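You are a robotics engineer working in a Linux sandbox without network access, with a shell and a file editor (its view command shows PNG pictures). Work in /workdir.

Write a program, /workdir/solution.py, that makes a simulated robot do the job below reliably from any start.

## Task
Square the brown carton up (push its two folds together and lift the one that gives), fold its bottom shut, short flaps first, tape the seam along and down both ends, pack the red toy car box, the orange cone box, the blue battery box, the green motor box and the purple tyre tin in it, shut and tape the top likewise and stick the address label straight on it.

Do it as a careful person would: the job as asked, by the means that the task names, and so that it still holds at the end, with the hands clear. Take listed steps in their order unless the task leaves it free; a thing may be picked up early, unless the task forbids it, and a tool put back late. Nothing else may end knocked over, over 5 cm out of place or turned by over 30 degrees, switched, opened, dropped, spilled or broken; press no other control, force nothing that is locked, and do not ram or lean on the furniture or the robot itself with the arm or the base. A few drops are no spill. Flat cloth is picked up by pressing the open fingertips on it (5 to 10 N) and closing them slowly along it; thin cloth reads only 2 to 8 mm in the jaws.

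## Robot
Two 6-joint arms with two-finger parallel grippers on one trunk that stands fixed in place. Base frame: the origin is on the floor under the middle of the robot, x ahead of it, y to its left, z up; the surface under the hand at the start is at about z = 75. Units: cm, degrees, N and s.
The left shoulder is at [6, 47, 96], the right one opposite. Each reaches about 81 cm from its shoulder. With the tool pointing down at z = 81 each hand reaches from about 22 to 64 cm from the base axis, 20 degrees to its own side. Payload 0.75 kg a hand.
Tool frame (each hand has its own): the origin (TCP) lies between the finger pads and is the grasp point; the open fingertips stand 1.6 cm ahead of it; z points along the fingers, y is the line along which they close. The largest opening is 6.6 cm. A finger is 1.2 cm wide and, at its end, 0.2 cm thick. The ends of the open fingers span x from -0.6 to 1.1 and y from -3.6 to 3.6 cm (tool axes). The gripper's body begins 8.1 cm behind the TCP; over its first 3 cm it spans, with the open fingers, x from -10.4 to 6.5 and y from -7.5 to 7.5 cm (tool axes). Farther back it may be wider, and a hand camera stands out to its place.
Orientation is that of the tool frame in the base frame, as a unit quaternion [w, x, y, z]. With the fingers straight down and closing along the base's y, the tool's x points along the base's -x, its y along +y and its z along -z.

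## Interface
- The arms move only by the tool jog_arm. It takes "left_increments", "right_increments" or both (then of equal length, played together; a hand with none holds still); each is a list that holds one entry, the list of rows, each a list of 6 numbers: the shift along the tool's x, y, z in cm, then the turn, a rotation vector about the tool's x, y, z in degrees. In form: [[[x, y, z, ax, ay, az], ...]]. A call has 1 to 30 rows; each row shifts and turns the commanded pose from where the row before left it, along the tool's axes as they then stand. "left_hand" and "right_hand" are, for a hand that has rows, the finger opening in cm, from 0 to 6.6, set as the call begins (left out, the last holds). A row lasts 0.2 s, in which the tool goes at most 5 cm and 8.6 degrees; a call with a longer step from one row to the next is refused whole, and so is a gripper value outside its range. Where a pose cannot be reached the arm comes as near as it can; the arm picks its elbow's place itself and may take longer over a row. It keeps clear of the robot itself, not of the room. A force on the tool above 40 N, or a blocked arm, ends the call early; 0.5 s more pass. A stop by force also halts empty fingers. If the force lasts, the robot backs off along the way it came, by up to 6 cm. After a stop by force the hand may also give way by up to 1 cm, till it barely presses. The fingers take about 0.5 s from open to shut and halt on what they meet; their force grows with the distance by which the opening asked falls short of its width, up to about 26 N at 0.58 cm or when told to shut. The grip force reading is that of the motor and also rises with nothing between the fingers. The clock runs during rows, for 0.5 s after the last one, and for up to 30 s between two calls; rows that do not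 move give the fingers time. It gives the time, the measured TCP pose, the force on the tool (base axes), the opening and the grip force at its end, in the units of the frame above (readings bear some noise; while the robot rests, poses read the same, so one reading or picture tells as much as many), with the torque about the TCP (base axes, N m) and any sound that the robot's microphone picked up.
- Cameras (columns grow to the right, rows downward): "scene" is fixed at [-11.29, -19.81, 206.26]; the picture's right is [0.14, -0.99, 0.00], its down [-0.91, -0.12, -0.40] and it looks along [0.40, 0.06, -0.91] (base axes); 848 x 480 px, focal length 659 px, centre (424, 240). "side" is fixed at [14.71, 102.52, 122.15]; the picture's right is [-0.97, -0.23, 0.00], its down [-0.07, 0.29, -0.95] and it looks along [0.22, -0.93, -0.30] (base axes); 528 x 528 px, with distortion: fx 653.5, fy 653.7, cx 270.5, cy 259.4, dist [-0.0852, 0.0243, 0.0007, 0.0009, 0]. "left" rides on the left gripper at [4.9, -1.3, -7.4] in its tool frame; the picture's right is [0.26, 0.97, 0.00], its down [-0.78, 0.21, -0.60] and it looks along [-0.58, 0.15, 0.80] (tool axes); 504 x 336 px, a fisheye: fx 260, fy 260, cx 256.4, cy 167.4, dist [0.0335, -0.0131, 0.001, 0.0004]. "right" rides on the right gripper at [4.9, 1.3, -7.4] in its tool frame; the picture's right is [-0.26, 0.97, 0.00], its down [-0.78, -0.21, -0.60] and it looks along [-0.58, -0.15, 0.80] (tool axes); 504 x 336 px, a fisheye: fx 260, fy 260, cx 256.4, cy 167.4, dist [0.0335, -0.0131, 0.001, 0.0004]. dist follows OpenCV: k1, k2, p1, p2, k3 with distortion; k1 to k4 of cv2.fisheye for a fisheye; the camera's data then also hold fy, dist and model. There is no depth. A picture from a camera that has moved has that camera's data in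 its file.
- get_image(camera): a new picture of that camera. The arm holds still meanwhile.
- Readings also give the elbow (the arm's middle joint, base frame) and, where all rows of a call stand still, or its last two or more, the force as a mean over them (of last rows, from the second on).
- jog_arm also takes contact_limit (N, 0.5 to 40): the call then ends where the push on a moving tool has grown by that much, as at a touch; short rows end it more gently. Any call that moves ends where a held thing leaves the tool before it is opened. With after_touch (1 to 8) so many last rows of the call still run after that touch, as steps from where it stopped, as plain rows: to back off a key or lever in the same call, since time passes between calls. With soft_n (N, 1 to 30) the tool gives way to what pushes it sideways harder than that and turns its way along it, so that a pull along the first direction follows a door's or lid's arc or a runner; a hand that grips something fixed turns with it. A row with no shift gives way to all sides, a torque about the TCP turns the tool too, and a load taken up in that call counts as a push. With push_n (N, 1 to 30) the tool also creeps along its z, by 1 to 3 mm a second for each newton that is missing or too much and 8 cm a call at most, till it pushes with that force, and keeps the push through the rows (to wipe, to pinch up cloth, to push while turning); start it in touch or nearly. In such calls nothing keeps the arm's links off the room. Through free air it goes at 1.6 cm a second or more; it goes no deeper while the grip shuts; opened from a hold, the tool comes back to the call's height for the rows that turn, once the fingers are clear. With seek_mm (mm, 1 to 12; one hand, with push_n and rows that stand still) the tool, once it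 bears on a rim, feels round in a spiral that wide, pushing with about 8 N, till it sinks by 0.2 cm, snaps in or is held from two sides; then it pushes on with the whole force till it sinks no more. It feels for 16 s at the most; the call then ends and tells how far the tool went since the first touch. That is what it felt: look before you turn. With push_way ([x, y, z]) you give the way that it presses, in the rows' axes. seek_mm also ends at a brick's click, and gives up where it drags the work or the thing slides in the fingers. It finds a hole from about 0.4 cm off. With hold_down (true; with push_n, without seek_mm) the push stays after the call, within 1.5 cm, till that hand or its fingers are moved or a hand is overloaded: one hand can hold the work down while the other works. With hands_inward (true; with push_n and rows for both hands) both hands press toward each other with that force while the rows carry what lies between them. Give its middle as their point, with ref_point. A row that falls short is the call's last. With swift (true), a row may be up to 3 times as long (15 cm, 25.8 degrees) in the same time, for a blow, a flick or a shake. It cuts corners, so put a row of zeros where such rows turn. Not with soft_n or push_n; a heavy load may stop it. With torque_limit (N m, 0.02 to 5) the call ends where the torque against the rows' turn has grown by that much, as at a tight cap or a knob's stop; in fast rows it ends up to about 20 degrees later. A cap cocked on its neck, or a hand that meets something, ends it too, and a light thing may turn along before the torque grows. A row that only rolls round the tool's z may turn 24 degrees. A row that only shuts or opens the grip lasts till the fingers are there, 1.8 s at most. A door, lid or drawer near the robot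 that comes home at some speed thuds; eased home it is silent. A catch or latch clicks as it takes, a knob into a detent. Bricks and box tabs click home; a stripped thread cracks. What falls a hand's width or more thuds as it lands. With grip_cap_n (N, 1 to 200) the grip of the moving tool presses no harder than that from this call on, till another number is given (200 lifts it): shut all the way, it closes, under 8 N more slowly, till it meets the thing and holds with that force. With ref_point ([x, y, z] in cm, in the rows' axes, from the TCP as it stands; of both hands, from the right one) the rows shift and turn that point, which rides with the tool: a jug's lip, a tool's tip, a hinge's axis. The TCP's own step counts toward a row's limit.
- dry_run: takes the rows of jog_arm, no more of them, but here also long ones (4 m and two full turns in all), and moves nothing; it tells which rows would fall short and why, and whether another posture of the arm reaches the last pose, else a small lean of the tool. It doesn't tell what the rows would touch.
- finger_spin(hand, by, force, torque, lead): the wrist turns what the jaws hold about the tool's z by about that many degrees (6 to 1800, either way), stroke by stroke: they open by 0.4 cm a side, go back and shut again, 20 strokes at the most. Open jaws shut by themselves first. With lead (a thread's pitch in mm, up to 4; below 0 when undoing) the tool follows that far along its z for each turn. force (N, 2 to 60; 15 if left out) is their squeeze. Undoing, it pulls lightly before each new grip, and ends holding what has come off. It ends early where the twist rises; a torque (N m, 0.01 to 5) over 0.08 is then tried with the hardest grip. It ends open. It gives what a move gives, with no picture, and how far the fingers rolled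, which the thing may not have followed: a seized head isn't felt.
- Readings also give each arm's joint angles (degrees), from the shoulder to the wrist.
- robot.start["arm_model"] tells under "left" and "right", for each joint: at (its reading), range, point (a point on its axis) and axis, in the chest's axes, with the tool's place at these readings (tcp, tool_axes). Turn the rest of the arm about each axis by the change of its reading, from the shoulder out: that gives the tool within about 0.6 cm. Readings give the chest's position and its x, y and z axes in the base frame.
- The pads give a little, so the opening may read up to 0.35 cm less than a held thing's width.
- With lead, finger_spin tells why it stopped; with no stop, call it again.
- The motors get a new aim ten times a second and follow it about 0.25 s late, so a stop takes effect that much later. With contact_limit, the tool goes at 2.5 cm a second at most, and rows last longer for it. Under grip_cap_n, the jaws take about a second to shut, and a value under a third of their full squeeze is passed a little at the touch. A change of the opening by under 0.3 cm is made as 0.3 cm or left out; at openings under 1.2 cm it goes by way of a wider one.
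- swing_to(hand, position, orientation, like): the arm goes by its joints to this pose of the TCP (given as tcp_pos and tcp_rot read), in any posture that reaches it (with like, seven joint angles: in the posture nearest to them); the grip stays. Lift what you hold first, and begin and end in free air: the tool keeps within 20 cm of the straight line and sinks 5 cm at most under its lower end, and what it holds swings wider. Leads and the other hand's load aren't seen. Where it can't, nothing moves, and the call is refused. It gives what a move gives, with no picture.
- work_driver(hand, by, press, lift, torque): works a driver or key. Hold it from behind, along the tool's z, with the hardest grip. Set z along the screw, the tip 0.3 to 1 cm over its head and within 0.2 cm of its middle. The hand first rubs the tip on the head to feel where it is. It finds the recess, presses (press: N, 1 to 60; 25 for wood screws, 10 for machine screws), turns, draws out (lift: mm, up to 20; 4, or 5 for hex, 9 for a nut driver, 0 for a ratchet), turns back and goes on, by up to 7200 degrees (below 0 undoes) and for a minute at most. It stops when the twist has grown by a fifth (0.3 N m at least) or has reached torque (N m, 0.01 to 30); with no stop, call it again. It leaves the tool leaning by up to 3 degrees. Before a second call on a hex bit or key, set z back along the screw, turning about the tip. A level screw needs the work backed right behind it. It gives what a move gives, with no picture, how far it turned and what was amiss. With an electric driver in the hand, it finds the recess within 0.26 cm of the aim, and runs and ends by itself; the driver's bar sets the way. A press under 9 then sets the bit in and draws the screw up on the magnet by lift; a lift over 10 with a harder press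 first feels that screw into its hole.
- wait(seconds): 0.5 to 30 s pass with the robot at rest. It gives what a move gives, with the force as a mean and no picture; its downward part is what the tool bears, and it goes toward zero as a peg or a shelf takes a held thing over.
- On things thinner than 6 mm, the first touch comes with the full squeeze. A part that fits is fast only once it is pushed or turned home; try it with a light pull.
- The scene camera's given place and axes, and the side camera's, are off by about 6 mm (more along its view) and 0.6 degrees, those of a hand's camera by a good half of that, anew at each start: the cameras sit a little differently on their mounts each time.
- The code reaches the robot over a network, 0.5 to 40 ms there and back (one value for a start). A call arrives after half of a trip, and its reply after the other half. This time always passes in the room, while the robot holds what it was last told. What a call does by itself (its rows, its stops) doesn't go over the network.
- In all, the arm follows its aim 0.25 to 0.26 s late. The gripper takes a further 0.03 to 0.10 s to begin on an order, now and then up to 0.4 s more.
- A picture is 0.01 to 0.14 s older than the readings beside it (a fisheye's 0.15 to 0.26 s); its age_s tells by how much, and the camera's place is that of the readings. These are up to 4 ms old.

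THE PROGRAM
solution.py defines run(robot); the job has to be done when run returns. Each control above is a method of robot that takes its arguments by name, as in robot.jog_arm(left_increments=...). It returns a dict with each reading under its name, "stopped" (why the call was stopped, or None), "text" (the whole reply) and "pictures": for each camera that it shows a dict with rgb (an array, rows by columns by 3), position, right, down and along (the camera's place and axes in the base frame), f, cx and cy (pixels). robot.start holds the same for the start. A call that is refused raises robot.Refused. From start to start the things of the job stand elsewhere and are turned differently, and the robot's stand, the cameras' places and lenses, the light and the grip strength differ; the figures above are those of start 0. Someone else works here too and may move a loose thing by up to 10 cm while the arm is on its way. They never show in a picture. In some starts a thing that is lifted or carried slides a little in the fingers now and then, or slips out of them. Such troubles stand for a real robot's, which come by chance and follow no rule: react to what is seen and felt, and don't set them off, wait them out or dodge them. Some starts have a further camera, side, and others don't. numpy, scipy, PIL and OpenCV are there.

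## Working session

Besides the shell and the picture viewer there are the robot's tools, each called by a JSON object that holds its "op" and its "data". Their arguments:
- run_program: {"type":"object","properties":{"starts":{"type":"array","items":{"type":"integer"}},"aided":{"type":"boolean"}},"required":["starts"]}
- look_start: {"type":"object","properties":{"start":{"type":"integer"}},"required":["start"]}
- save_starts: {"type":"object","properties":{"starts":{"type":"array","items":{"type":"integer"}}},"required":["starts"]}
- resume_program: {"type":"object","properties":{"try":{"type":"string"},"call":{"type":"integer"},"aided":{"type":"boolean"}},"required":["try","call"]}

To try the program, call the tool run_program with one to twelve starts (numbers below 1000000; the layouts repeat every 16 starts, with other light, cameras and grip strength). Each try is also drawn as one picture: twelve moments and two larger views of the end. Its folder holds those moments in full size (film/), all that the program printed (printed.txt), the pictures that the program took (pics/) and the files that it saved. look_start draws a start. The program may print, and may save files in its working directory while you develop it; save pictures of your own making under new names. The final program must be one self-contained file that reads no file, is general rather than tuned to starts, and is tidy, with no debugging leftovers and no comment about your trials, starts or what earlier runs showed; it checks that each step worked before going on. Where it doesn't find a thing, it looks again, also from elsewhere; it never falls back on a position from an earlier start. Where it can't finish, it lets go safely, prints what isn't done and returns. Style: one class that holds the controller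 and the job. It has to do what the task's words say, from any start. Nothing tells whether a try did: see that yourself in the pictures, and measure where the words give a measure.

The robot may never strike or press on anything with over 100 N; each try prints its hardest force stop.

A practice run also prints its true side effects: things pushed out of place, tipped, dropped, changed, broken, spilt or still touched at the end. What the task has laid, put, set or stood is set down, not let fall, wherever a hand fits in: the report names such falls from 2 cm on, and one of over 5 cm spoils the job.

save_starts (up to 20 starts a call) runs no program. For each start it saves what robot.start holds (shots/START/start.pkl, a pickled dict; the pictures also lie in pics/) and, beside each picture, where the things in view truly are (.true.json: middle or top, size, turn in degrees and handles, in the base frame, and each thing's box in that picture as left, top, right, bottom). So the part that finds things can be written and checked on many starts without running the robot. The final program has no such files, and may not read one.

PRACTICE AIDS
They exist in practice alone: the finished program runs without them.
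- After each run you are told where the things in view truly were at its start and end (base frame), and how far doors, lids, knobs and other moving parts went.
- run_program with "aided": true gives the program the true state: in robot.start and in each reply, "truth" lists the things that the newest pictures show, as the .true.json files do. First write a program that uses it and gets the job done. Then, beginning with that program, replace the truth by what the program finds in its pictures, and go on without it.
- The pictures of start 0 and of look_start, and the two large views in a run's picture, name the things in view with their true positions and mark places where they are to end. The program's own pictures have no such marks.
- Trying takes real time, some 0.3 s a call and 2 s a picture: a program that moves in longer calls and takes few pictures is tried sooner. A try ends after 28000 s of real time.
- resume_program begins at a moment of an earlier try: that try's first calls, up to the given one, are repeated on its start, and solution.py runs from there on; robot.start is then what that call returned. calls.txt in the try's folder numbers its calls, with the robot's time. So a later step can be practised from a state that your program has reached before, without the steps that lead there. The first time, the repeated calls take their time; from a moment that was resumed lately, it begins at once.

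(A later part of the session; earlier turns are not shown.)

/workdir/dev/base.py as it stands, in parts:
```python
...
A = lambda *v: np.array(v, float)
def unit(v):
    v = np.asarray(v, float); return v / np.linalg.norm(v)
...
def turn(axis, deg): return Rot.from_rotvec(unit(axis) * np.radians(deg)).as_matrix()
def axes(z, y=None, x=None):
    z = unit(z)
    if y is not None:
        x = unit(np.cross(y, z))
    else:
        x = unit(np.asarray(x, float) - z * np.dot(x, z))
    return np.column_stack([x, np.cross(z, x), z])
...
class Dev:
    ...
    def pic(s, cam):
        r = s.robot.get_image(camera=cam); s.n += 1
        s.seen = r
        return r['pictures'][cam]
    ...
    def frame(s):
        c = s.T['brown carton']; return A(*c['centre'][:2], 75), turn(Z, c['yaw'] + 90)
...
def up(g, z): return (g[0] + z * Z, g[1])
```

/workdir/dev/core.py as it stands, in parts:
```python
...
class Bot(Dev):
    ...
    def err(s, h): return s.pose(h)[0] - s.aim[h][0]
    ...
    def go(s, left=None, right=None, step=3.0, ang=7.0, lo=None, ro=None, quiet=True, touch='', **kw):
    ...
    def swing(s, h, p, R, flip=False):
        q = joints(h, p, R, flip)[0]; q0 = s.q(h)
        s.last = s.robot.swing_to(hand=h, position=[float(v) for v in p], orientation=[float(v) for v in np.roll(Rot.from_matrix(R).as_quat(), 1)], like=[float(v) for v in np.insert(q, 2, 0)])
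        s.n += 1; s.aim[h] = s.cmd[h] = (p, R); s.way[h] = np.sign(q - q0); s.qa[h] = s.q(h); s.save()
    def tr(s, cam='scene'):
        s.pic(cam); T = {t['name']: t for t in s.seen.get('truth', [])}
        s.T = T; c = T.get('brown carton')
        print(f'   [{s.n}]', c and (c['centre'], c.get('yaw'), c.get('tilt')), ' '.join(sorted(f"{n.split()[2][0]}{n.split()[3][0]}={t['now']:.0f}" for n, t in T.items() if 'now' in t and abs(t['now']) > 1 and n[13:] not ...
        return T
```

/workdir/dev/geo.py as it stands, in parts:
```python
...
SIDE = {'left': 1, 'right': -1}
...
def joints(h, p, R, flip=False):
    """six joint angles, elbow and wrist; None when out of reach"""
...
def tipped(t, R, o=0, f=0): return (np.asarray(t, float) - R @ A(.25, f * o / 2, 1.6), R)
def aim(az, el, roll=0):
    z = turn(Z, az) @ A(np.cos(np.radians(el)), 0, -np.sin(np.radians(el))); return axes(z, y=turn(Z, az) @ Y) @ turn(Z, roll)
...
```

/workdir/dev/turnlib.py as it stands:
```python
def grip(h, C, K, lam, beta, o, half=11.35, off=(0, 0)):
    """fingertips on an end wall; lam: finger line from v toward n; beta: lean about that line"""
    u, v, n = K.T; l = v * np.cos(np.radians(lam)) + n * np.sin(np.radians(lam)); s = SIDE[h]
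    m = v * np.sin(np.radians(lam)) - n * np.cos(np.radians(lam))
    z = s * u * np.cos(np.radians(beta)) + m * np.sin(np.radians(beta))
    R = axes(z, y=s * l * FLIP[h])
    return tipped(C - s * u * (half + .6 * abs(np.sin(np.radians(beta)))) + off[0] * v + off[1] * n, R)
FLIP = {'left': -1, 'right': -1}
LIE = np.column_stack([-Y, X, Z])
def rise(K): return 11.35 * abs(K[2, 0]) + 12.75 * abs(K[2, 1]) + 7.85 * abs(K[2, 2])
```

{"op": "resume_program", "data": {"try": "runs/025_start11", "call": 65, "aided": true}}

```text
start 11: the program ran to its end; ended at 93 s after 23 calls; force stops 0; side effects: parcel right is still touched; parcel left is still touched; picture: runs/026_start11/film.png
truly, at the start (base frame, cm): brown carton middle [41.1, -3.0, 75.2], turned -92.0 degrees; red toy car box middle [27.7, 29.3, 77.2], turned -90.0 degrees; brown carton inside top [36.6, -2.9, 82.8], turned -92.0 degrees; orange cone box middle [35.1, 29.7, 77.0], turned -90.0 degrees; blue battery box middle [42.0, 26.5, 77.2], turned -90.0 degrees; green motor box middle [36.1, 18.5, 76.9], turned -90.0 degrees; purple tyre tin middle [28.1, 18.1, 77.2], turned -90.0 degrees; address label middle [53.8, 17.8, 82.5], turned -86.0 degrees; grey order tray middle [34.5, 24.5, 75.6], turned -90.0 degrees; brown carton left bottom flap middle [32.7, 0.8, 75.8], turned to 0.0 degrees (shut 90.0, open 0.0); brown carton front bottom flap middle [32.2, -2.7, 75.2], turned to 0.0 degrees (shut 90.0, open 0.0); brown carton left wall middle [41.2, 0.5, 75.8], turned to 2.0 degrees (shut 90.0, open 0.0); label feeder middle [56.4, 18.0, 78.7], turned -86.0 degrees; remote control middle [56.2, 44.0, 76.3], turned -86.0 degrees; brown carton back bottom flap middle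 [31.8, -17.7, 76.1], turned to 0.0 degrees (shut 90.0, open 0.0); brown carton left top flap middle [49.7, 0.2, 75.8], turned to 0.0 degrees (shut 90.0, open 0.0)
truly, at the end (base frame, cm): brown carton middle [41.9, -7.8, 75.8], turned -97.0 degrees; red toy car box middle [27.7, 29.3, 77.2], turned -90.0 degrees; brown carton inside top [37.6, -6.9, 83.4], turned -97.0 degrees; orange cone box middle [35.1, 29.8, 77.0], turned -90.0 degrees; blue battery box middle [42.0, 26.6, 77.2], turned -90.0 degrees; green motor box middle [36.1, 18.6, 76.9], turned -90.0 degrees; purple tyre tin middle [28.2, 18.1, 77.2], turned -90.0 degrees; address label middle [53.8, 17.8, 82.5], turned -86.0 degrees; brown carton right wall middle [40.6, -18.9, 84.0], turned to 86.4 degrees (shut 90.0, open 0.0); brown carton left wall middle [43.3, 3.2, 82.9], turned to 86.4 degrees (shut 90.0, open 0.0); brown carton right bottom flap middle [32.2, -17.9, 84.0], turned to -0.0 degrees (shut 90.0, open 0.0); brown carton left top flap middle [51.7, 2.2, 82.8], turned to 0.0 degrees (shut 90.0, open 0.0); brown carton right top flap middle [49.1, -20.0, 83.9], turned to -0.0 degrees (shut 90.0, open 0.0); brown carton left bottom flap middle [36.3, 0.8, 82.9], turned to 59.1 degrees (shut 90.0, open 0.0); brown carton back wall middle [42.0, -7.9, 91.1], turned to 93.6 degrees (shut 90.0, open 0.0); brown carton back top flap middle [50.8, -9.0, 91.1], turned to 0.0 degrees (shut 90.0, open 0.0)
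truly, parts that move: brown carton left bottom flap turns from 90 (shut) to 0 (open) degrees: 0 at the start, 0 to 59.2 on the way, 59.1 at the end; brown carton front bottom flap turns from 90 (shut) to 0 (open) degrees: 0 at the start, -1 to 0 on the way, -1 at the end; brown carton left wall turns from 90 (shut) to 0 (open) degrees: 2 at the start, 2 to 86.7 on the way, 86.4 at the end; brown carton back bottom flap turns from 90 (shut) to 0 (open) degrees: 0 at the start, -0.4 to 0 on the way, -0.4 at the end; brown carton left top flap turns from 90 (shut) to 0 (open) degrees: 0 at the start, 0 to 0 on the way, 0 at the end; brown carton back wall turns from 90 (shut) to 0 (open) degrees: 93.3 at the start, 93.3 to 93.6 on the way, 93.6 at the end; brown carton right wall turns from 90 (shut) to 0 (open) degrees: 86.7 at the start, 86.4 to 86.7 on the way, 86.4 at the end; brown carton right bottom flap turns from 90 (shut) to 0 (open) degrees: -0 at the start, -0 to -0 on the way, -0 at the end
   [66] ([42.0, -7.7, 75.5], -96.0, 2) lb=59 rw=87 
#69 l p=[43.6  4.5 85.6] e=[ 0.9  1.1 -0.7] r=[0 0 2] F=[ 7  4 -6] o=3.5 j=[ 41  34 110 144  36 -34] 
#69 r p=[ 41.4 -21.1  85.8] e=[ 0.4 -0.7 -0.6] r=[ 0  1 -1] F=[ 5 -6 -7] o=3.5 j=[ 22  23 137 139  52 -41] 
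   [70] ([41.9, -7.8, 75.8], -97.0, 3) lb=59 rw=86 
#73 l p=[43.6  4.5 86.6] e=[ 0.9  1.  -0.7] r=[1 0 2] F=[ 6  5 -6] o=3.5 j=[ 41  32 110 142  35 -32] 
#73 r p=[ 41.4 -21.1  86.7] e=[ 0.4 -0.7 -0.6] r=[ 0  1 -2] F=[ 4 -7 -6] o=3.5 j=[ 23  20 138 138  50 -39] 
   [74] ([41.9, -7.8, 75.8], -97.0, 3) lb=59 rw=86 
#77 l p=[43.6  4.5 87.6] e=[ 0.9  1.  -0.7] r=[0 0 2] F=[ 6  5 -6] o=3.5 j=[ 41  31 111 141  34 -31] 
#77 r p=[ 41.4 -21.1  87.7] e=[ 0.4 -0.7 -0.6] r=[ 0  1 -2] F=[ 2 -8 -6] o=3.5 j=[ 23  18 138 137  49 -37] 
   [78] ([41.9, -7.8, 75.8], -97.0, 3) lb=59 rw=86 
#81 l p=[43.6  4.5 88.8] e=[ 1.   1.  -0.5] r=[0 0 2] F=[ 6  4 -6] o=3.5 j=[ 41  29 111 140  33 -29] 
#81 r p=[ 41.3 -21.1  88.6] e=[ 0.3 -0.7 -0.7] r=[ 0  1 -2] F=[ 3 -7 -6] o=3.5 j=[ 23  16 138 135  47 -35] 
   [82] None lb=59 rw=86 
#85 l p=[43.5  4.6 89.6] e=[ 0.8  1.1 -0.7] r=[1 0 2] F=[ 1  8 -4] o=3.5 j=[ 41  28 111 137  32 -26] 
#85 r p=[ 41.3 -21.1  89.6] e=[ 0.3 -0.7 -0.7] r=[ 0  1 -2] F=[ -2 -10  -7] o=3.5 j=[ 23  14 138 134  45 -33] 
   [86] None lb=59 rw=86
```

```bash
cd /workdir && dev/m 3 504 left/0,2,5 right/0,2,5
```

```text
/workdir/runs/026_start11 6 (672, 1512, 3)
```

View /workdir/v/a.png

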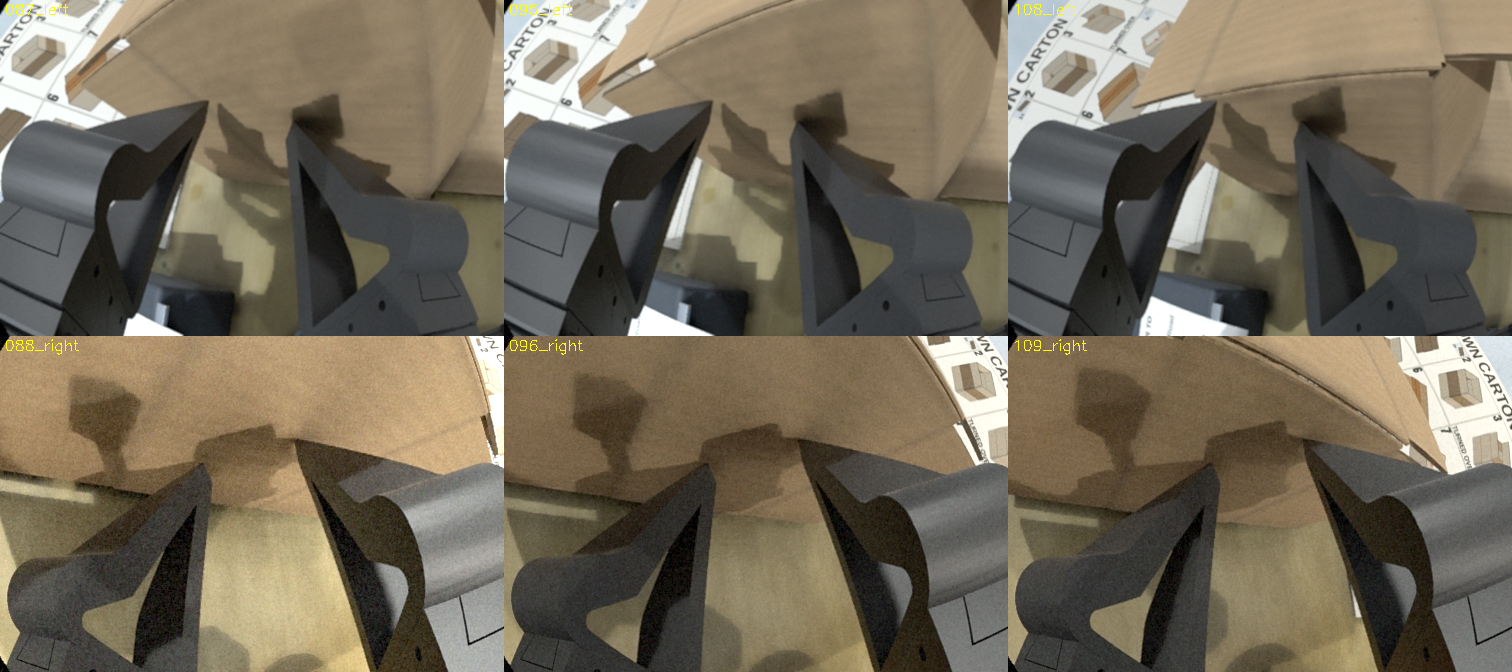

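```bash
cd /workdir && cat > dev/e16.py <<'E'
FROM='025'
def run(robot):
    d = Bot(robot); d.tr('side')
    sh = lambda g, v: (g[0] + v, g[1])
    for k in range(3):
        d.go(left=sh(d.aim['left'], A(-.3, -.8, 0)), right=sh(d.aim['right'], A(-.2, .7, 0)), step=.2, touch='lr', quiet=False); d.tr('side')
        d.go(left=up(d.aim['left'], 2), right=up(d.aim['right'], 2), step=.3, touch='lr', quiet=False); d.tr('side')
        if k == 2: d.pic('left'); d.pic('right')
        d.go(left=up(d.aim['left'], -2), right=up(d.aim['right'], -2), step=.3, touch='lr', quiet=False); d.tr('side')
E
dev/b core turnlib e16
```

```text
(no output)
```

{"op": "resume_program", "data": {"try": "runs/025_start11", "call": 65, "aided": true}}

```text
start 11: the program ran to its end; ended at 103 s after 21 calls; force stops 0; side effects: parcel is still touched; parcel right is still touched; parcel left is still touched; picture: runs/027_start11/film.png
truly, at the start (base frame, cm): brown carton middle [41.1, -3.0, 75.2], turned -92.0 degrees; red toy car box middle [27.7, 29.3, 77.2], turned -90.0 degrees; brown carton inside top [36.6, -2.9, 82.8], turned -92.0 degrees; orange cone box middle [35.1, 29.7, 77.0], turned -90.0 degrees; blue battery box middle [42.0, 26.5, 77.2], turned -90.0 degrees; green motor box middle [36.1, 18.5, 76.9], turned -90.0 degrees; purple tyre tin middle [28.1, 18.1, 77.2], turned -90.0 degrees; address label middle [53.8, 17.8, 82.5], turned -86.0 degrees; grey order tray middle [34.5, 24.5, 75.6], turned -90.0 degrees; brown carton left bottom flap middle [32.7, 0.8, 75.8], turned to 0.0 degrees (shut 90.0, open 0.0); brown carton front bottom flap middle [32.2, -2.7, 75.2], turned to 0.0 degrees (shut 90.0, open 0.0); brown carton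 left wall middle [41.2, 0.5, 75.8], turned to 2.0 degrees (shut 90.0, open 0.0); label feeder middle [56.4, 18.0, 78.7], turned -86.0 degrees; remote control middle [56.2, 44.0, 76.3], turned -86.0 degrees; brown carton back bottom flap middle [31.8, -17.7, 76.1], turned to 0.0 degrees (shut 90.0, open 0.0); brown carton left top flap middle [49.7, 0.2, 75.8], turned to 0.0 degrees (shut 90.0, open 0.0)
truly, at the end (base frame, cm): brown carton middle [41.5, -6.3, 80.4], turned -96.0 degrees; red toy car box middle [27.7, 29.3, 77.2], turned -90.0 degrees; brown carton inside top [37.9, -2.5, 87.5], turned -96.0 degrees; orange cone box middle [35.1, 29.8, 77.0], turned -90.0 degrees; blue battery box middle [42.0, 26.6, 77.2], turned -90.0 degrees; green motor box middle [36.1, 18.6, 76.9], turned -90.0 degrees; purple tyre tin middle [28.2, 18.1, 77.2], turned -90.0 degrees; address label middle [53.8, 17.8, 82.5], turned -86.0 degrees; brown carton left wall middle [42.5, 0.5, 82.6], turned to 38.4 degrees (shut 90.0, open 0.0); brown carton right wall middle [40.5, -19.6, 91.9], turned to 38.4 degrees (shut 90.0, open 0.0); brown carton left top flap middle [50.9, -0.6, 82.1], turned to 0.0 degrees (shut 90.0, open 0.0); brown carton left bottom flap middle [34.1, 0.6, 82.6], turned to 15.5 degrees (shut 90.0, open 0.0); brown carton right bottom flap middle [32.1, -18.6, 92.4], turned to -0.0 degrees (shut 90.0, open 0.0); brown carton back wall middle [41.5, -12.8, 94.2], turned to 141.6 degrees (shut 90.0, open 0.0); brown carton front top flap middle [50.3, -7.4, 79.9], turned to 1.3 degrees (shut 90.0, open 0.0); brown carton right top flap middle [49.0, -20.7, 91.4], turned to -0.0 degrees (shut 90.0, open 0.0)
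truly, parts that move: brown carton left bottom flap turns from 90 (shut) to 0 (open) degrees: 0 at the start, 0 to 59.1 on the way, 15.5 at the end; brown carton front bottom flap turns from 90 (shut) to 0 (open) degrees: 0 at the start, -12.1 to 0 on the way, -12.1 at the end; brown carton left wall turns from 90 (shut) to 0 (open) degrees: 2 at the start, 2 to 86.6 on the way, 38.4 at the end; brown carton back bottom flap turns from 90 (shut) to 0 (open) degrees: 0 at the start, -0.4 to 0 on the way, -0.4 at the end; brown carton left top flap turns from 90 (shut) to 0 (open) degrees: 0 at the start, 0 to 0 on the way, 0 at the end; brown carton right wall turns from 90 (shut) to 0 (open) degrees: 86.6 at the start, 38.4 to 86.6 on the way, 38.4 at the end; brown carton right bottom flap turns from 90 (shut) to 0 (open) degrees: -0 at the start, -0 to -0 on the way, -0 at the end; brown carton right top flap turns from 90 (shut) to 0 (open) degrees: -0 at the start, -0 to -0 on the way, -0 at the end
   [66] ([42.0, -7.7, 75.5], -96.0, 2) lb=59 rw=87 
#67 l p=[44.1  4.5 84.8] e=[ 1.7  1.8 -0.5] r=[1 0 3] F=[-3 21  2] o=3.5 j=[ 41  36 109 145  36 -35] 
#67 r p=[ 41.7 -21.   84.6] e=[ 0.8 -1.3 -0.7] r=[ 0  1 -3] F=[ -4 -17   3] o=3.5 j=[ 23  25 137 142  52 -43] 
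   [68] ([41.9, -7.8, 76.1], -97.0, 5) fb=-2 lb=59 rw=86 
#69 l p=[43.9  4.4 86.2] e=[ 1.5  1.8 -1.2] r=[1 0 3] F=[ 7 10 -7] o=3.5 j=[ 42  33 110 143  34 -33] 
#69 r p=[ 41.5 -21.   86.6] e=[ 0.7 -1.3 -0.7] r=[ 0  1 -3] F=[  4 -12  -6] o=3.5 j=[ 23  20 138 140  50 -39] 
   [70] ([41.6, -8.1, 76.8], -97.0, 8) lb=59 rw=85 
#71 l p=[44.   4.5 84.8] e=[ 1.6  1.8 -0.5] r=[1 0 3] F=[-2 19  4] o=3.5 j=[ 42  36 110 146  36 -35] 
#71 r p=[ 41.5 -20.9  84.6] e=[ 0.7 -1.2 -0.7] r=[ 0  1 -3] F=[ -7 -17   5] o=3.5 j=[ 23  25 137 142  53 -42] 
   [72] ([41.5, -7.8, 76.8], -98.0, 7) fb=-5 lb=59 rw=84 
#73 l p=[44.5  4.4 84.5] e=[ 2.4  2.5 -0.8] r=[1 0 4] F=[-1 25  2] o=3.5 j=[ 42  36 109 147  35 -36] 
#73 r p=[ 41.7 -20.7  84.5] e=[ 1.  -1.7 -0.8] r=[ 0  2 -3] F=[ -8 -23   4] o=3.5 j=[ 24  25 137 143  52 -42] 
   [74] ([41.5, -7.7, 77.8], -98.0, 11) fb=-12 ft=1 lb=59 rw=80 
#75 l p=[42.1  2.2 86.8] e=[ 0.   0.4 -0.5] r=[1 0 1] F=[ 2 -2 -4] o=3.5 j=[ 45  33 109 144  33 -32] 
#75 r p=[ 40.6 -19.2  86.7] e=[-0.1 -0.2 -0.6] r=[0 1 0] F=[ 1 -1 -7] o=3.5 j=[ 26  21 137 140  50 -40] 
   [76] ([41.6, -7.1, 80.8], -96.0, 28) ft=1 lb=24 rw=51 
#77 l p=[42.2  1.9 85.6] e=[0.1 0.  0.3] r=[0 0 1] F=[-4  5  4] o=3.5 j=[ 45  36 108 146  36 -35] 
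#77 r p=[ 40.8 -19.   85.1] e=[ 0.1 -0.1 -0.2] r=[0 0 0] F=[-4 -4  4] o=3.5 j=[ 26  24 136 142  52 -43] 
   [78] ([41.7, -7.1, 80.5], -95.0, 25) ft=1 lb=23 rw=48 
#79 l p=[42.   1.2 85.4] e=[0.2 0.1 0.1] r=[0 0 0] F=[-4  7  4] o=3.5 j=[ 46  36 107 147  35 -35] 
#79 r p=[ 40.5 -18.5  84.9] e=[ 0.1 -0.2 -0.4] r=[0 0 0] F=[-5 -4  1] o=3.5 j=[ 28  25 136 144  52 -43] 
   [80] ([41.6, -6.6, 80.3], -96.0, 25) ft=1 lb=18 rw=41 
#81 l p=[41.7  1.1 87.1] e=[-0.1  0.  -0.2] r=[0 0 0] F=[ 4 -4 -5] o=3.5 j=[ 46  33 108 146  33 -33] 
#81 r p=[ 40.4 -18.3  86.9] e=[ 0.   0.  -0.4] r=[0 0 0] F=[ 4  2 -7] o=3.5 j=[ 28  21 136 143  49 -41] 
   [82] ([41.5, -6.9, 81.2], -95.0, 31) ft=1 lb=16 rw=42 
#85 l p=[41.8  1.  85.6] e=[-0.  -0.1  0.3] r=[0 0 0] F=[-4  4  5] o=3.5 j=[ 46  36 107 148  35 -36] 
#85 r p=[ 40.5 -18.2  85. ] e=[ 0.1  0.1 -0.3] r=[0 0 0] F=[-5 -4  5] o=3.5 j=[ 28  25 136 144  52 -43] 
   [86] ([41.5, -6.3, 80.4], -96.0, 26) ft=1 lb=16 rw=38
```

```bash
cd /workdir && cat > dev/e17.py <<'E'
FROM='020'
def run(robot):
    d = Bot(robot); d.tr('side'); c, Kz = d.frame(); FLIP.update(left=1, right=1)
    K0 = Kz @ LIE; C0 = c + A(0, -.4, 7.85); o = 3; off = (0, 3)
    G = lambda h, half, b: grip(h, C0, K0, 0, b, o, half, off)
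    d.go(left=up(d.aim['left'], 10), right=up(d.aim['right'], 6))
    for h in SIDE:
        print(h, [joints(h, *G(h, 12, b))[0].round() for b in (0, 20, 40)])
        d.swing(h, *up(G(h, 16, 30), 12))
    for b in (35, 15, 2):
        d.go(**{h: G(h, 13.5, b) for h in SIDE}, lo=o, ro=o)
        half = 10.6
        d.go(**{h: G(h, half, b) for h in SIDE}, step=.4, touch='lr')
        half -= (1.9 - (d.err('left') - d.err('right'))[1]) / 2; print('beta', b, half)
        d.go(**{h: G(h, half, b) for h in SIDE}, step=.4, touch='lr'); d.tr('side')
        d.go(**{h: up(G(h, half, b), 3) for h in SIDE}, step=.4, touch='lr', quiet=False); d.tr('side'); d.pic('left'); d.pic('right')
        robot.wait(seconds=3); d.n += 1; d.tr('side')
        d.go(**{h: G(h, half, b) for h in SIDE}, step=.4, touch='lr')
        d.go(**{h: G(h, 13.5, b) for h in SIDE}, step=.4); d.tr('side'); c, Kz = d.frame(); K0 = Kz @ LIE; C0 = c + A(0, -.4, 7.85)
E
dev/b core turnlib e17
```

```text
(no output)
```

{"op": "resume_program", "data": {"try": "runs/020_start11", "call": 59, "aided": true}}

```text
start 11: the program ran to its end; ended at 124 s after 43 calls; force stops 0; side effects: none; picture: runs/028_start11/film.png
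truly, at the start (base frame, cm): brown carton middle [41.1, -3.0, 75.2], turned -92.0 degrees; red toy car box middle [27.7, 29.3, 77.2], turned -90.0 degrees; brown carton inside top [36.6, -2.9, 82.8], turned -92.0 degrees; orange cone box middle [35.1, 29.7, 77.0], turned -90.0 degrees; blue battery box middle [42.0, 26.5, 77.2], turned -90.0 degrees; green motor box middle [36.1, 18.5, 76.9], turned -90.0 degrees; purple tyre tin middle [28.1, 18.1, 77.2], turned -90.0 degrees; address label middle [53.8, 17.8, 82.5], turned -86.0 degrees; grey order tray middle [34.5, 24.5, 75.6], turned -90.0 degrees; brown carton left bottom flap middle [32.7, 0.8, 75.8], turned to 0.0 degrees (shut 90.0, open 0.0); brown carton front bottom flap middle [32.2, -2.7, 75.2], turned to 0.0 degrees (shut 90.0, open 0.0); brown carton left wall middle [41.2, 0.5, 75.8], turned to 2.0 degrees (shut 90.0, open 0.0); label feeder middle [56.4, 18.0, 78.7], turned -86.0 degrees; remote control middle [56.2, 44.0, 76.3], turned -86.0 degrees; brown carton back bottom flap middle [31.8, -17.7, 76.1], turned to 0.0 degrees (shut 90.0, open 0.0); brown carton left top flap middle [49.7, 0.2, 75.8], turned to 0.0 degrees (shut 90.0, open 0.0)
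truly, at the end (base frame, cm): brown carton middle [43.3, -5.3, 75.3], turned -94.0 degrees; red toy car box middle [27.7, 29.3, 77.2], turned -90.0 degrees; orange cone box middle [35.1, 29.8, 77.0], turned -90.0 degrees; blue battery box middle [42.0, 26.6, 77.2], turned -90.0 degrees; green motor box middle [36.1, 18.6, 76.9], turned -90.0 degrees; purple tyre tin middle [28.2, 18.1, 77.2], turned -90.0 degrees; address label middle [53.8, 17.8, 82.5], turned -86.0 degrees; brown carton left wall middle [44.2, 5.2, 83.0], turned to 85.3 degrees (shut 90.0, open 0.0); brown carton right wall middle [42.6, -17.1, 82.9], turned to 85.3 degrees (shut 90.0, open 0.0); brown carton right bottom flap middle [34.1, -16.5, 83.1], turned to -0.0 degrees (shut 90.0, open 0.0); brown carton left top flap middle [52.7, 4.6, 82.8], turned to 0.0 degrees (shut 90.0, open 0.0); brown carton left bottom flap middle [37.3, 2.5, 82.9], turned to 57.6 degrees (shut 90.0, open 0.0); brown carton right top flap middle [51.1, -17.7, 82.7], turned to -0.0 degrees (shut 90.0, open 0.0); brown carton back wall middle [43.5, -6.6, 90.6], turned to 94.7 degrees (shut 90.0, open 0.0); label feeder middle [56.4, 18.0, 78.7], turned -86.0 degrees; brown carton back bottom flap middle [34.7, -5.9, 90.8], turned to -0.4 degrees (shut 90.0, open 0.0)
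truly, parts that move: brown carton left bottom flap turns from 90 (shut) to 0 (open) degrees: 0 at the start, 0 to 59.2 on the way, 57.6 at the end; brown carton front bottom flap turns from 90 (shut) to 0 (open) degrees: 0 at the start, 0 to 0 on the way, 0 at the end; brown carton left wall turns from 90 (shut) to 0 (open) degrees: 2 at the start, 2 to 86.7 on the way, 85.3 at the end; brown carton back bottom flap turns from 90 (shut) to 0 (open) degrees: 0 at the start, -0.4 to 0 on the way, -0.4 at the end; brown carton left top flap turns from 90 (shut) to 0 (open) degrees: 0 at the start, 0 to 0 on the way, 0 at the end; brown carton back wall turns from 90 (shut) to 0 (open) degrees: 93.3 at the start, 93.3 to 96.5 on the way, 94.7 at the end; brown carton right wall turns from 90 (shut) to 0 (open) degrees: 86.7 at the start, 83.5 to 86.7 on the way, 85.3 at the end; brown carton right bottom flap turns from 90 (shut) to 0 (open) degrees: -0 at the start, -0 to -0 on the way, -0 at the end
   [60] ([42.4, -8.1, 75.2], -94.0, 0) lb=59 rw=87 
left [array([  30.,   51.,   93.,  111.,   75., -147.]), array([  31.,   41.,   95.,   94.,   57., -132.]), array([  35.,   35.,   89.,   65.,   46., -103.])]
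right [array([   8.,   42.,  119.,  102.,   86., -161.]), array([  10.,   29.,  121.,   92.,   66., -148.]), array([  16.,   20.,  118.,   72.,   49., -124.])]
beta 35 9.933107725975614
   [67] ([42.4, -7.8, 75.3], -94.0, 1) lb=59 rw=86 
#68 l p=[44.   3.8 89.5] e=[ 0.8  0.8 -0.5] r=[1 0 1] F=[ 0 11 -4] o=3.0 j=[  35   35   87   69   48 -104] 
#68 r p=[ 42.  -20.9  89.3] e=[ 0.4 -1.  -0.7] r=[-1  1 -1] F=[ -2 -12  -6] o=3.0 j=[  16   18  117   75   52 -123] 
   [69] ([42.4, -7.4, 75.4], -94.0, 1) lb=59 rw=85 
   [73] ([42.4, -7.3, 75.4], -94.0, 1) lb=59 rw=85 
   [76] ([42.4, -7.4, 75.4], -94.0, 1) lb=59 rw=85 
beta 15 9.988738458787381
   [80] ([42.8, -6.6, 75.4], -95.0, 2) lb=59 rw=84 
#81 l p=[43.8  4.6 89.2] e=[ 0.6  0.8 -0.3] r=[0 0 1] F=[ 7  7 -5] o=3.0 j=[  31   40   94   99   60 -133] 
#81 r p=[ 42.2 -20.4  88.9] e=[ 0.6 -1.  -0.6] r=[ 0  1 -1] F=[  6 -10  -7] o=3.0 j=[  12   28  120   96   68 -146] 
   [82] ([42.8, -5.9, 77.4], -94.0, 3) lb=59 rw=84 
   [86] ([42.8, -5.8, 77.4], -94.0, 4) lb=58 rw=84 
   [89] ([42.8, -6.4, 75.3], -94.0, 2) lb=58 rw=85 
beta 2 10.108505820187066
   [93] ([43.6, -5.5, 75.3], -94.0, 1) lb=58 rw=85 
#94 l p=[44.6  5.9 88.5] e=[ 1.   1.  -0.6] r=[0 0 1] F=[ 8  8 -6] o=3.0 j=[  28   46   94  109   72 -143] 
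#94 r p=[ 42.4 -19.4  88.7] e=[ 0.4 -0.9 -0.5] r=[ 0  1 -1] F=[  4 -10  -8] o=3.0 j=[  13   37  118  105   80 -155] 
   [95] ([43.6, -5.3, 77.8], -94.0, 1) lb=58 rw=84 
   [99] ([43.5, -5.3, 77.8], -94.0, 2) lb=58 rw=84 
   [102] ([43.3, -5.3, 75.3], -94.0, 1) lb=58 rw=85
```

```bash
cd /workdir
cat > dev/e18.py <<'E'
FROM='020'
def run(robot):
    d = Bot(robot); d.tr('side'); c, Kz = d.frame()
    K0 = Kz @ LIE; C0 = c + A(0, -.4, 7.85)
    def G(C, K, out=0, sg=1):
        u, v, n = K.T; z = unit(v - .36 * u)
        return (C - 10.6 * v + 7.7 * n + 1 * u - out * z, axes(z, y=sg * n))
    for sg in (1, -1):
        print([joints('right', *G(C0 + A(0, 0, 5), turn(Y, r) @ K0, 0, sg))[0].round() for r in (0, 30, 60, 90)])
    sg = 1
    d.go(left=tipped(A(35, 25, 95), d.aim['left'][1]), right=up(d.aim['right'], 6))
    d.swing('right', *up(G(C0, K0, 6, sg), 6))
    d.go(right=[G(C0, K0, 6, sg), G(C0, K0, 0, sg)], ro=4, step=1.5, quiet=False)
    d.go(right=[d.aim['right']] * 4, ro=0, touch='r', quiet=False); d.tr('side'); d.pic('right')
    def at(r, lift):
        K = turn(Z, -4 * (1 - r / 90)) @ turn(Y, r) @ LIE; C = C0 + (A(40, -12, 0) - C0) * r / 90; C[2] = 75 + rise(K) + lift
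        return G(C, K, 0, sg)
    d.go(right=at(0, 2), step=.6, touch='r', quiet=False); d.tr('side')
    for r0 in (0, 45):
        d.go(right=[at(r, 2) for r in range(r0 + 5, r0 + 46, 5)], touch='r', quiet=False); d.tr('side')
    d.go(right=at(90, -.2), step=.5, touch='r', quiet=False); d.tr('side')
    d.go(right=[d.aim['right']] * 3, ro=3); d.go(right=up(d.aim['right'], 6)); d.tr('side'); d.tr('scene')
E
dev/b core turnlib e18
```

```text
(no output)
```

{"op": "resume_program", "data": {"try": "runs/020_start11", "call": 59, "aided": true}}

```text
start 11: the program ran to its end; ended at 81 s after 9 calls; force stops 0; side effects: parcel back bottom is still touched; picture: runs/029_start11/film.png
truly, at the start (base frame, cm): brown carton middle [41.1, -3.0, 75.2], turned -92.0 degrees; red toy car box middle [27.7, 29.3, 77.2], turned -90.0 degrees; brown carton inside top [36.6, -2.9, 82.8], turned -92.0 degrees; orange cone box middle [35.1, 29.7, 77.0], turned -90.0 degrees; blue battery box middle [42.0, 26.5, 77.2], turned -90.0 degrees; green motor box middle [36.1, 18.5, 76.9], turned -90.0 degrees; purple tyre tin middle [28.1, 18.1, 77.2], turned -90.0 degrees; address label middle [53.8, 17.8, 82.5], turned -86.0 degrees; grey order tray middle [34.5, 24.5, 75.6], turned -90.0 degrees; brown carton left bottom flap middle [32.7, 0.8, 75.8], turned to 0.0 degrees (shut 90.0, open 0.0); brown carton front bottom flap middle [32.2, -2.7, 75.2], turned to 0.0 degrees (shut 90.0, open 0.0); brown carton left wall middle [41.2, 0.5, 75.8], turned to 2.0 degrees (shut 90.0, open 0.0); label feeder middle [56.4, 18.0, 78.7], turned -86.0 degrees; remote control middle [56.2, 44.0, 76.3], turned -86.0 degrees; brown carton back bottom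 flap middle [31.8, -17.7, 76.1], turned to 0.0 degrees (shut 90.0, open 0.0); brown carton left top flap middle [49.7, 0.2, 75.8], turned to 0.0 degrees (shut 90.0, open 0.0)
truly, at the end (base frame, cm): brown carton middle [42.1, -8.1, 75.9], turned -94.0 degrees; red toy car box middle [27.7, 29.3, 77.2], turned -90.0 degrees; brown carton inside top [38.1, -7.8, 83.8], turned -94.0 degrees; orange cone box middle [35.1, 29.8, 77.0], turned -90.0 degrees; blue battery box middle [42.0, 26.6, 77.2], turned -90.0 degrees; green motor box middle [36.1, 18.6, 76.9], turned -90.0 degrees; purple tyre tin middle [28.2, 18.1, 77.2], turned -90.0 degrees; address label middle [53.8, 17.8, 82.5], turned -86.0 degrees; brown carton back bottom flap middle [34.1, -8.5, 91.8], turned to -1.2 degrees (shut 90.0, open 0.0); brown carton left bottom flap middle [36.5, -0.2, 83.8], turned to 59.1 degrees (shut 90.0, open 0.0); brown carton back wall middle [43.0, -9.1, 91.2], turned to 93.8 degrees (shut 90.0, open 0.0); brown carton right bottom flap middle [33.3, -19.1, 84.1], turned to -0.0 degrees (shut 90.0, open 0.0); brown carton front bottom flap middle [33.2, -7.4, 76.3], turned to -1.5 degrees (shut 90.0, open 0.0); brown carton left wall middle [43.4, 2.6, 83.6], turned to 86.2 degrees (shut 90.0, open 0.0); brown carton right wall middle [41.7, -19.8, 83.5], turned to 86.2 degrees (shut 90.0, open 0.0); grey order tray middle [34.5, 24.6, 75.6], turned -90.0 degrees
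truly, parts that move: brown carton left bottom flap turns from 90 (shut) to 0 (open) degrees: 0 at the start, 0 to 59.2 on the way, 59.1 at the end; brown carton front bottom flap turns from 90 (shut) to 0 (open) degrees: 0 at the start, -1.5 to 0 on the way, -1.5 at the end; brown carton left wall turns from 90 (shut) to 0 (open) degrees: 2 at the start, 2 to 86.7 on the way, 86.2 at the end; brown carton back bottom flap turns from 90 (shut) to 0 (open) degrees: 0 at the start, -1.2 to 0 on the way, -1.2 at the end; brown carton left top flap turns from 90 (shut) to 0 (open) degrees: 0 at the start, 0 to 0 on the way, 0 at the end; brown carton back wall turns from 90 (shut) to 0 (open) degrees: 93.3 at the start, 93.3 to 93.8 on the way, 93.8 at the end; brown carton right wall turns from 90 (shut) to 0 (open) degrees: 86.7 at the start, 86.2 to 86.7 on the way, 86.2 at the end; brown carton right bottom flap turns from 90 (shut) to 0 (open) degrees: -0 at the start, -0 to -0 on the way, -0 at the end
   [60] ([42.4, -8.1, 75.2], -94.0, 0) lb=59 rw=87 
[array([  79.,   24.,  124., -113.,   76., -119.]), array([  66.,    8.,  113.,  -80.,   42., -156.]), array([ 49.,  16.,  85., -15.,  48., 142.]), array([ 37.,  45.,  37.,  13.,  89., 128.])]
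[array([  79.,   24.,  124., -113.,   76.,   61.]), array([ 66.,   8., 113., -80.,  42.,  24.]), array([ 49.,  16.,  85., -15.,  48., -38.]), array([ 37.,  45.,  37.,  13.,  89., -52.])]
#63 r p=[ 26.  -10.4  91.3] e=[-5.8 -1.6  0.8] r=[0 0 0] F=[-1 -7  9] o=4.0 j=[  89   30  128 -106   84 -111] 
#64 r p=[31.5 -8.7 90.6] e=[-0.2  0.   0. ] r=[1 0 0] F=[-2 -5  3] o=0.0 j=[  79   33  123 -115   80 -111] 
   [65] ([42.5, -8.1, 75.2], -94.0, 0) lb=59 rw=86 
#67 r p=[31.6 -8.8 92.2] e=[-0.2 -0.1 -0.3] r=[0 0 0] F=[ 2  6 -6] o=0.0 j=[  79   30  124 -115   79 -113] 
   [68] ([42.1, -8.1, 75.9], -94.0, 4) bb=-1 fb=-2 lb=59 rw=86 
   LIMIT right -21 [  56.    1.  104.  -40.   38. -196.]
```

```bash
cd /workdir && sed -i 's/^    sg = 1/    sg = -1/; /^    for sg in/,+1d' dev/e18.py && sed -i "s/d.go(right=\[G(C0, K0, 6, sg), G(C0, K0, 0, sg)\], ro=4, step=1.5, quiet=False)/d.go(right=G(C0, K0, 4, sg), ro=4, step=1.5, quiet=False); d.go(right=G(C0, K0, 0, sg), step=1, quiet=False)/; s/up(G(C0, K0, 6, sg), 6)/up(G(C0, K0, 4, sg), 6)/" dev/e18.py && dev/b core turnlib e18
```

```text
(no output)
```

{"op": "resume_program", "data": {"try": "runs/020_start11", "call": 59, "aided": true}}

```text
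start 11: the program ran to its end; ended at 91 s after 20 calls; force stops 0; side effects: none; picture: runs/030_start11/film.png
truly, at the start (base frame, cm): brown carton middle [41.1, -3.0, 75.2], turned -92.0 degrees; red toy car box middle [27.7, 29.3, 77.2], turned -90.0 degrees; brown carton inside top [36.6, -2.9, 82.8], turned -92.0 degrees; orange cone box middle [35.1, 29.7, 77.0], turned -90.0 degrees; blue battery box middle [42.0, 26.5, 77.2], turned -90.0 degrees; green motor box middle [36.1, 18.5, 76.9], turned -90.0 degrees; purple tyre tin middle [28.1, 18.1, 77.2], turned -90.0 degrees; address label middle [53.8, 17.8, 82.5], turned -86.0 degrees; grey order tray middle [34.5, 24.5, 75.6], turned -90.0 degrees; brown carton left bottom flap middle [32.7, 0.8, 75.8], turned to 0.0 degrees (shut 90.0, open 0.0); brown carton front bottom flap middle [32.2, -2.7, 75.2], turned to 0.0 degrees (shut 90.0, open 0.0); brown carton left wall middle [41.2, 0.5, 75.8], turned to 2.0 degrees (shut 90.0, open 0.0); label feeder middle [56.4, 18.0, 78.7], turned -86.0 degrees; remote control middle [56.2, 44.0, 76.3], turned -86.0 degrees; brown carton back bottom flap middle [31.8, -17.7, 76.1], turned to 0.0 degrees (shut 90.0, open 0.0); brown carton left top flap middle [49.7, 0.2, 75.8], turned to 0.0 degrees (shut 90.0, open 0.0)
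truly, at the end (base frame, cm): brown carton middle [32.2, -13.2, 87.6], turned -86.0 degrees; red toy car box middle [27.7, 29.3, 77.2], turned -90.0 degrees; brown carton inside top [39.9, -12.7, 92.1], turned -86.0 degrees; orange cone box middle [35.1, 29.8, 77.0], turned -90.0 degrees; blue battery box middle [42.0, 26.6, 77.2], turned -90.0 degrees; green motor box middle [36.1, 18.6, 76.9], turned -90.0 degrees; purple tyre tin middle [28.2, 18.1, 77.2], turned -90.0 degrees; address label middle [53.8, 17.8, 82.5], turned -86.0 degrees; brown carton back bottom flap middle [47.5, -13.6, 96.5], turned to 0.3 degrees (shut 90.0, open 0.0); brown carton left bottom flap middle [39.1, -5.5, 94.3], turned to 59.1 degrees (shut 90.0, open 0.0); brown carton right bottom flap middle [40.6, -24.6, 96.1], turned to -0.0 degrees (shut 90.0, open 0.0); brown carton back wall middle [47.6, -13.6, 87.6], turned to 95.5 degrees (shut 90.0, open 0.0); brown carton front bottom flap middle [31.9, -13.2, 96.5], turned to -4.7 degrees (shut 90.0, open 0.0); brown carton left wall middle [39.2, -2.2, 87.6], turned to 84.5 degrees (shut 90.0, open 0.0); grey order tray middle [34.5, 24.6, 75.6], turned -90.0 degrees; brown carton right wall middle [40.6, -24.6, 87.6], turned to 84.5 degrees (shut 90.0, open 0.0)
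truly, parts that move: brown carton left bottom flap turns from 90 (shut) to 0 (open) degrees: 0 at the start, 0 to 59.2 on the way, 59.1 at the end; brown carton front bottom flap turns from 90 (shut) to 0 (open) degrees: 0 at the start, -4.7 to 0.2 on the way, -4.7 at the end; brown carton left wall turns from 90 (shut) to 0 (open) degrees: 2 at the start, 2 to 87.2 on the way, 84.5 at the end; brown carton back bottom flap turns from 90 (shut) to 0 (open) degrees: 0 at the start, -0.4 to 13.9 on the way, 0.3 at the end; brown carton left top flap turns from 90 (shut) to 0 (open) degrees: 0 at the start, 0 to 0 on the way, 0 at the end; brown carton back wall turns from 90 (shut) to 0 (open) degrees: 93.3 at the start, 92.8 to 95.5 on the way, 95.5 at the end; brown carton right wall turns from 90 (shut) to 0 (open) degrees: 86.7 at the start, 84.5 to 87.2 on the way, 84.5 at the end; brown carton right bottom flap turns from 90 (shut) to 0 (open) degrees: -0 at the start, -0 to -0 on the way, -0 at the end
   [60] ([42.4, -8.1, 75.2], -94.0, 0) lb=59 rw=87 
#63 r p=[27.9 -9.8 91.5] e=[-0.   0.1  0.9] r=[ 0 -1  0] F=[ -2 -12  18] o=4.0 j=[  85   31  127 -109   83   69] 
#64 r p=[31.6 -8.8 89.8] e=[-0.1 -0.  -0.7] r=[0 1 0] F=[-1 -5  4] o=4.0 j=[  79   34  123 -115   79   69] 
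#65 r p=[31.7 -8.5 91.2] e=[-0.   0.3  0.7] r=[ 1 -1  0] F=[-2 -3  0] o=0.3 j=[  79   32  123 -116   80   68] 
   [66] ([42.4, -8.1, 75.2], -94.0, 0) bb=2 lb=59 rw=87 
#68 r p=[31.8 -8.9 92.1] e=[ 0.  -0.1 -0.4] r=[0 0 0] F=[ 0  7 -6] o=0.2 j=[  79   30  124 -114   78   66] 
   [69] ([42.1, -8.5, 75.7], -94.0, 2) fb=-2 lb=59 rw=86 
#70 r p=[ 39.2 -11.3 104. ] e=[ 0.1 -0.1 -0.5] r=[0 0 0] F=[-3 -6 -4] o=0.2 j=[ 56   2 105 -40  37 -15] 
   [71] ([36.9, -10.4, 84.8], -92.0, 42) fb=-2 lb=59 rw=86 
#72 r p=[ 48.5 -13.7 102.8] e=[ 0.8 -0.7  2.4] r=[ 2 -4 -1] F=[ 0 -5 11] o=0.4 j=[ 32  26  62  16  77 -60] 
   [73] ([37.0, -12.3, 86.7], -93.0, 75) bb=2 fb=-3 lb=59 rw=86 
#74 r p=[ 49.3 -13.8 101.4] e=[ 1.6 -0.8  3.3] r=[ 3 -6  0] F=[16  2 26] o=0.5 j=[ 32  27  64  16  73 -62] 
   [75] ([37.7, -12.4, 87.0], -91.0, 80) bb=14 fb=-5 lb=59 rw=85 
   [78] ([32.2, -13.2, 87.6], -86.0, 90) fb=-5 lb=59 rw=84 
   [79] ([32.2, -13.2, 87.6], -86.0, 90) fb=-5 lb=59 rw=84
```

```bash
cd /workdir && dev/m 3 440 side/1:7
```

```text
/workdir/runs/030_start11 6 (880, 1320, 3)
```

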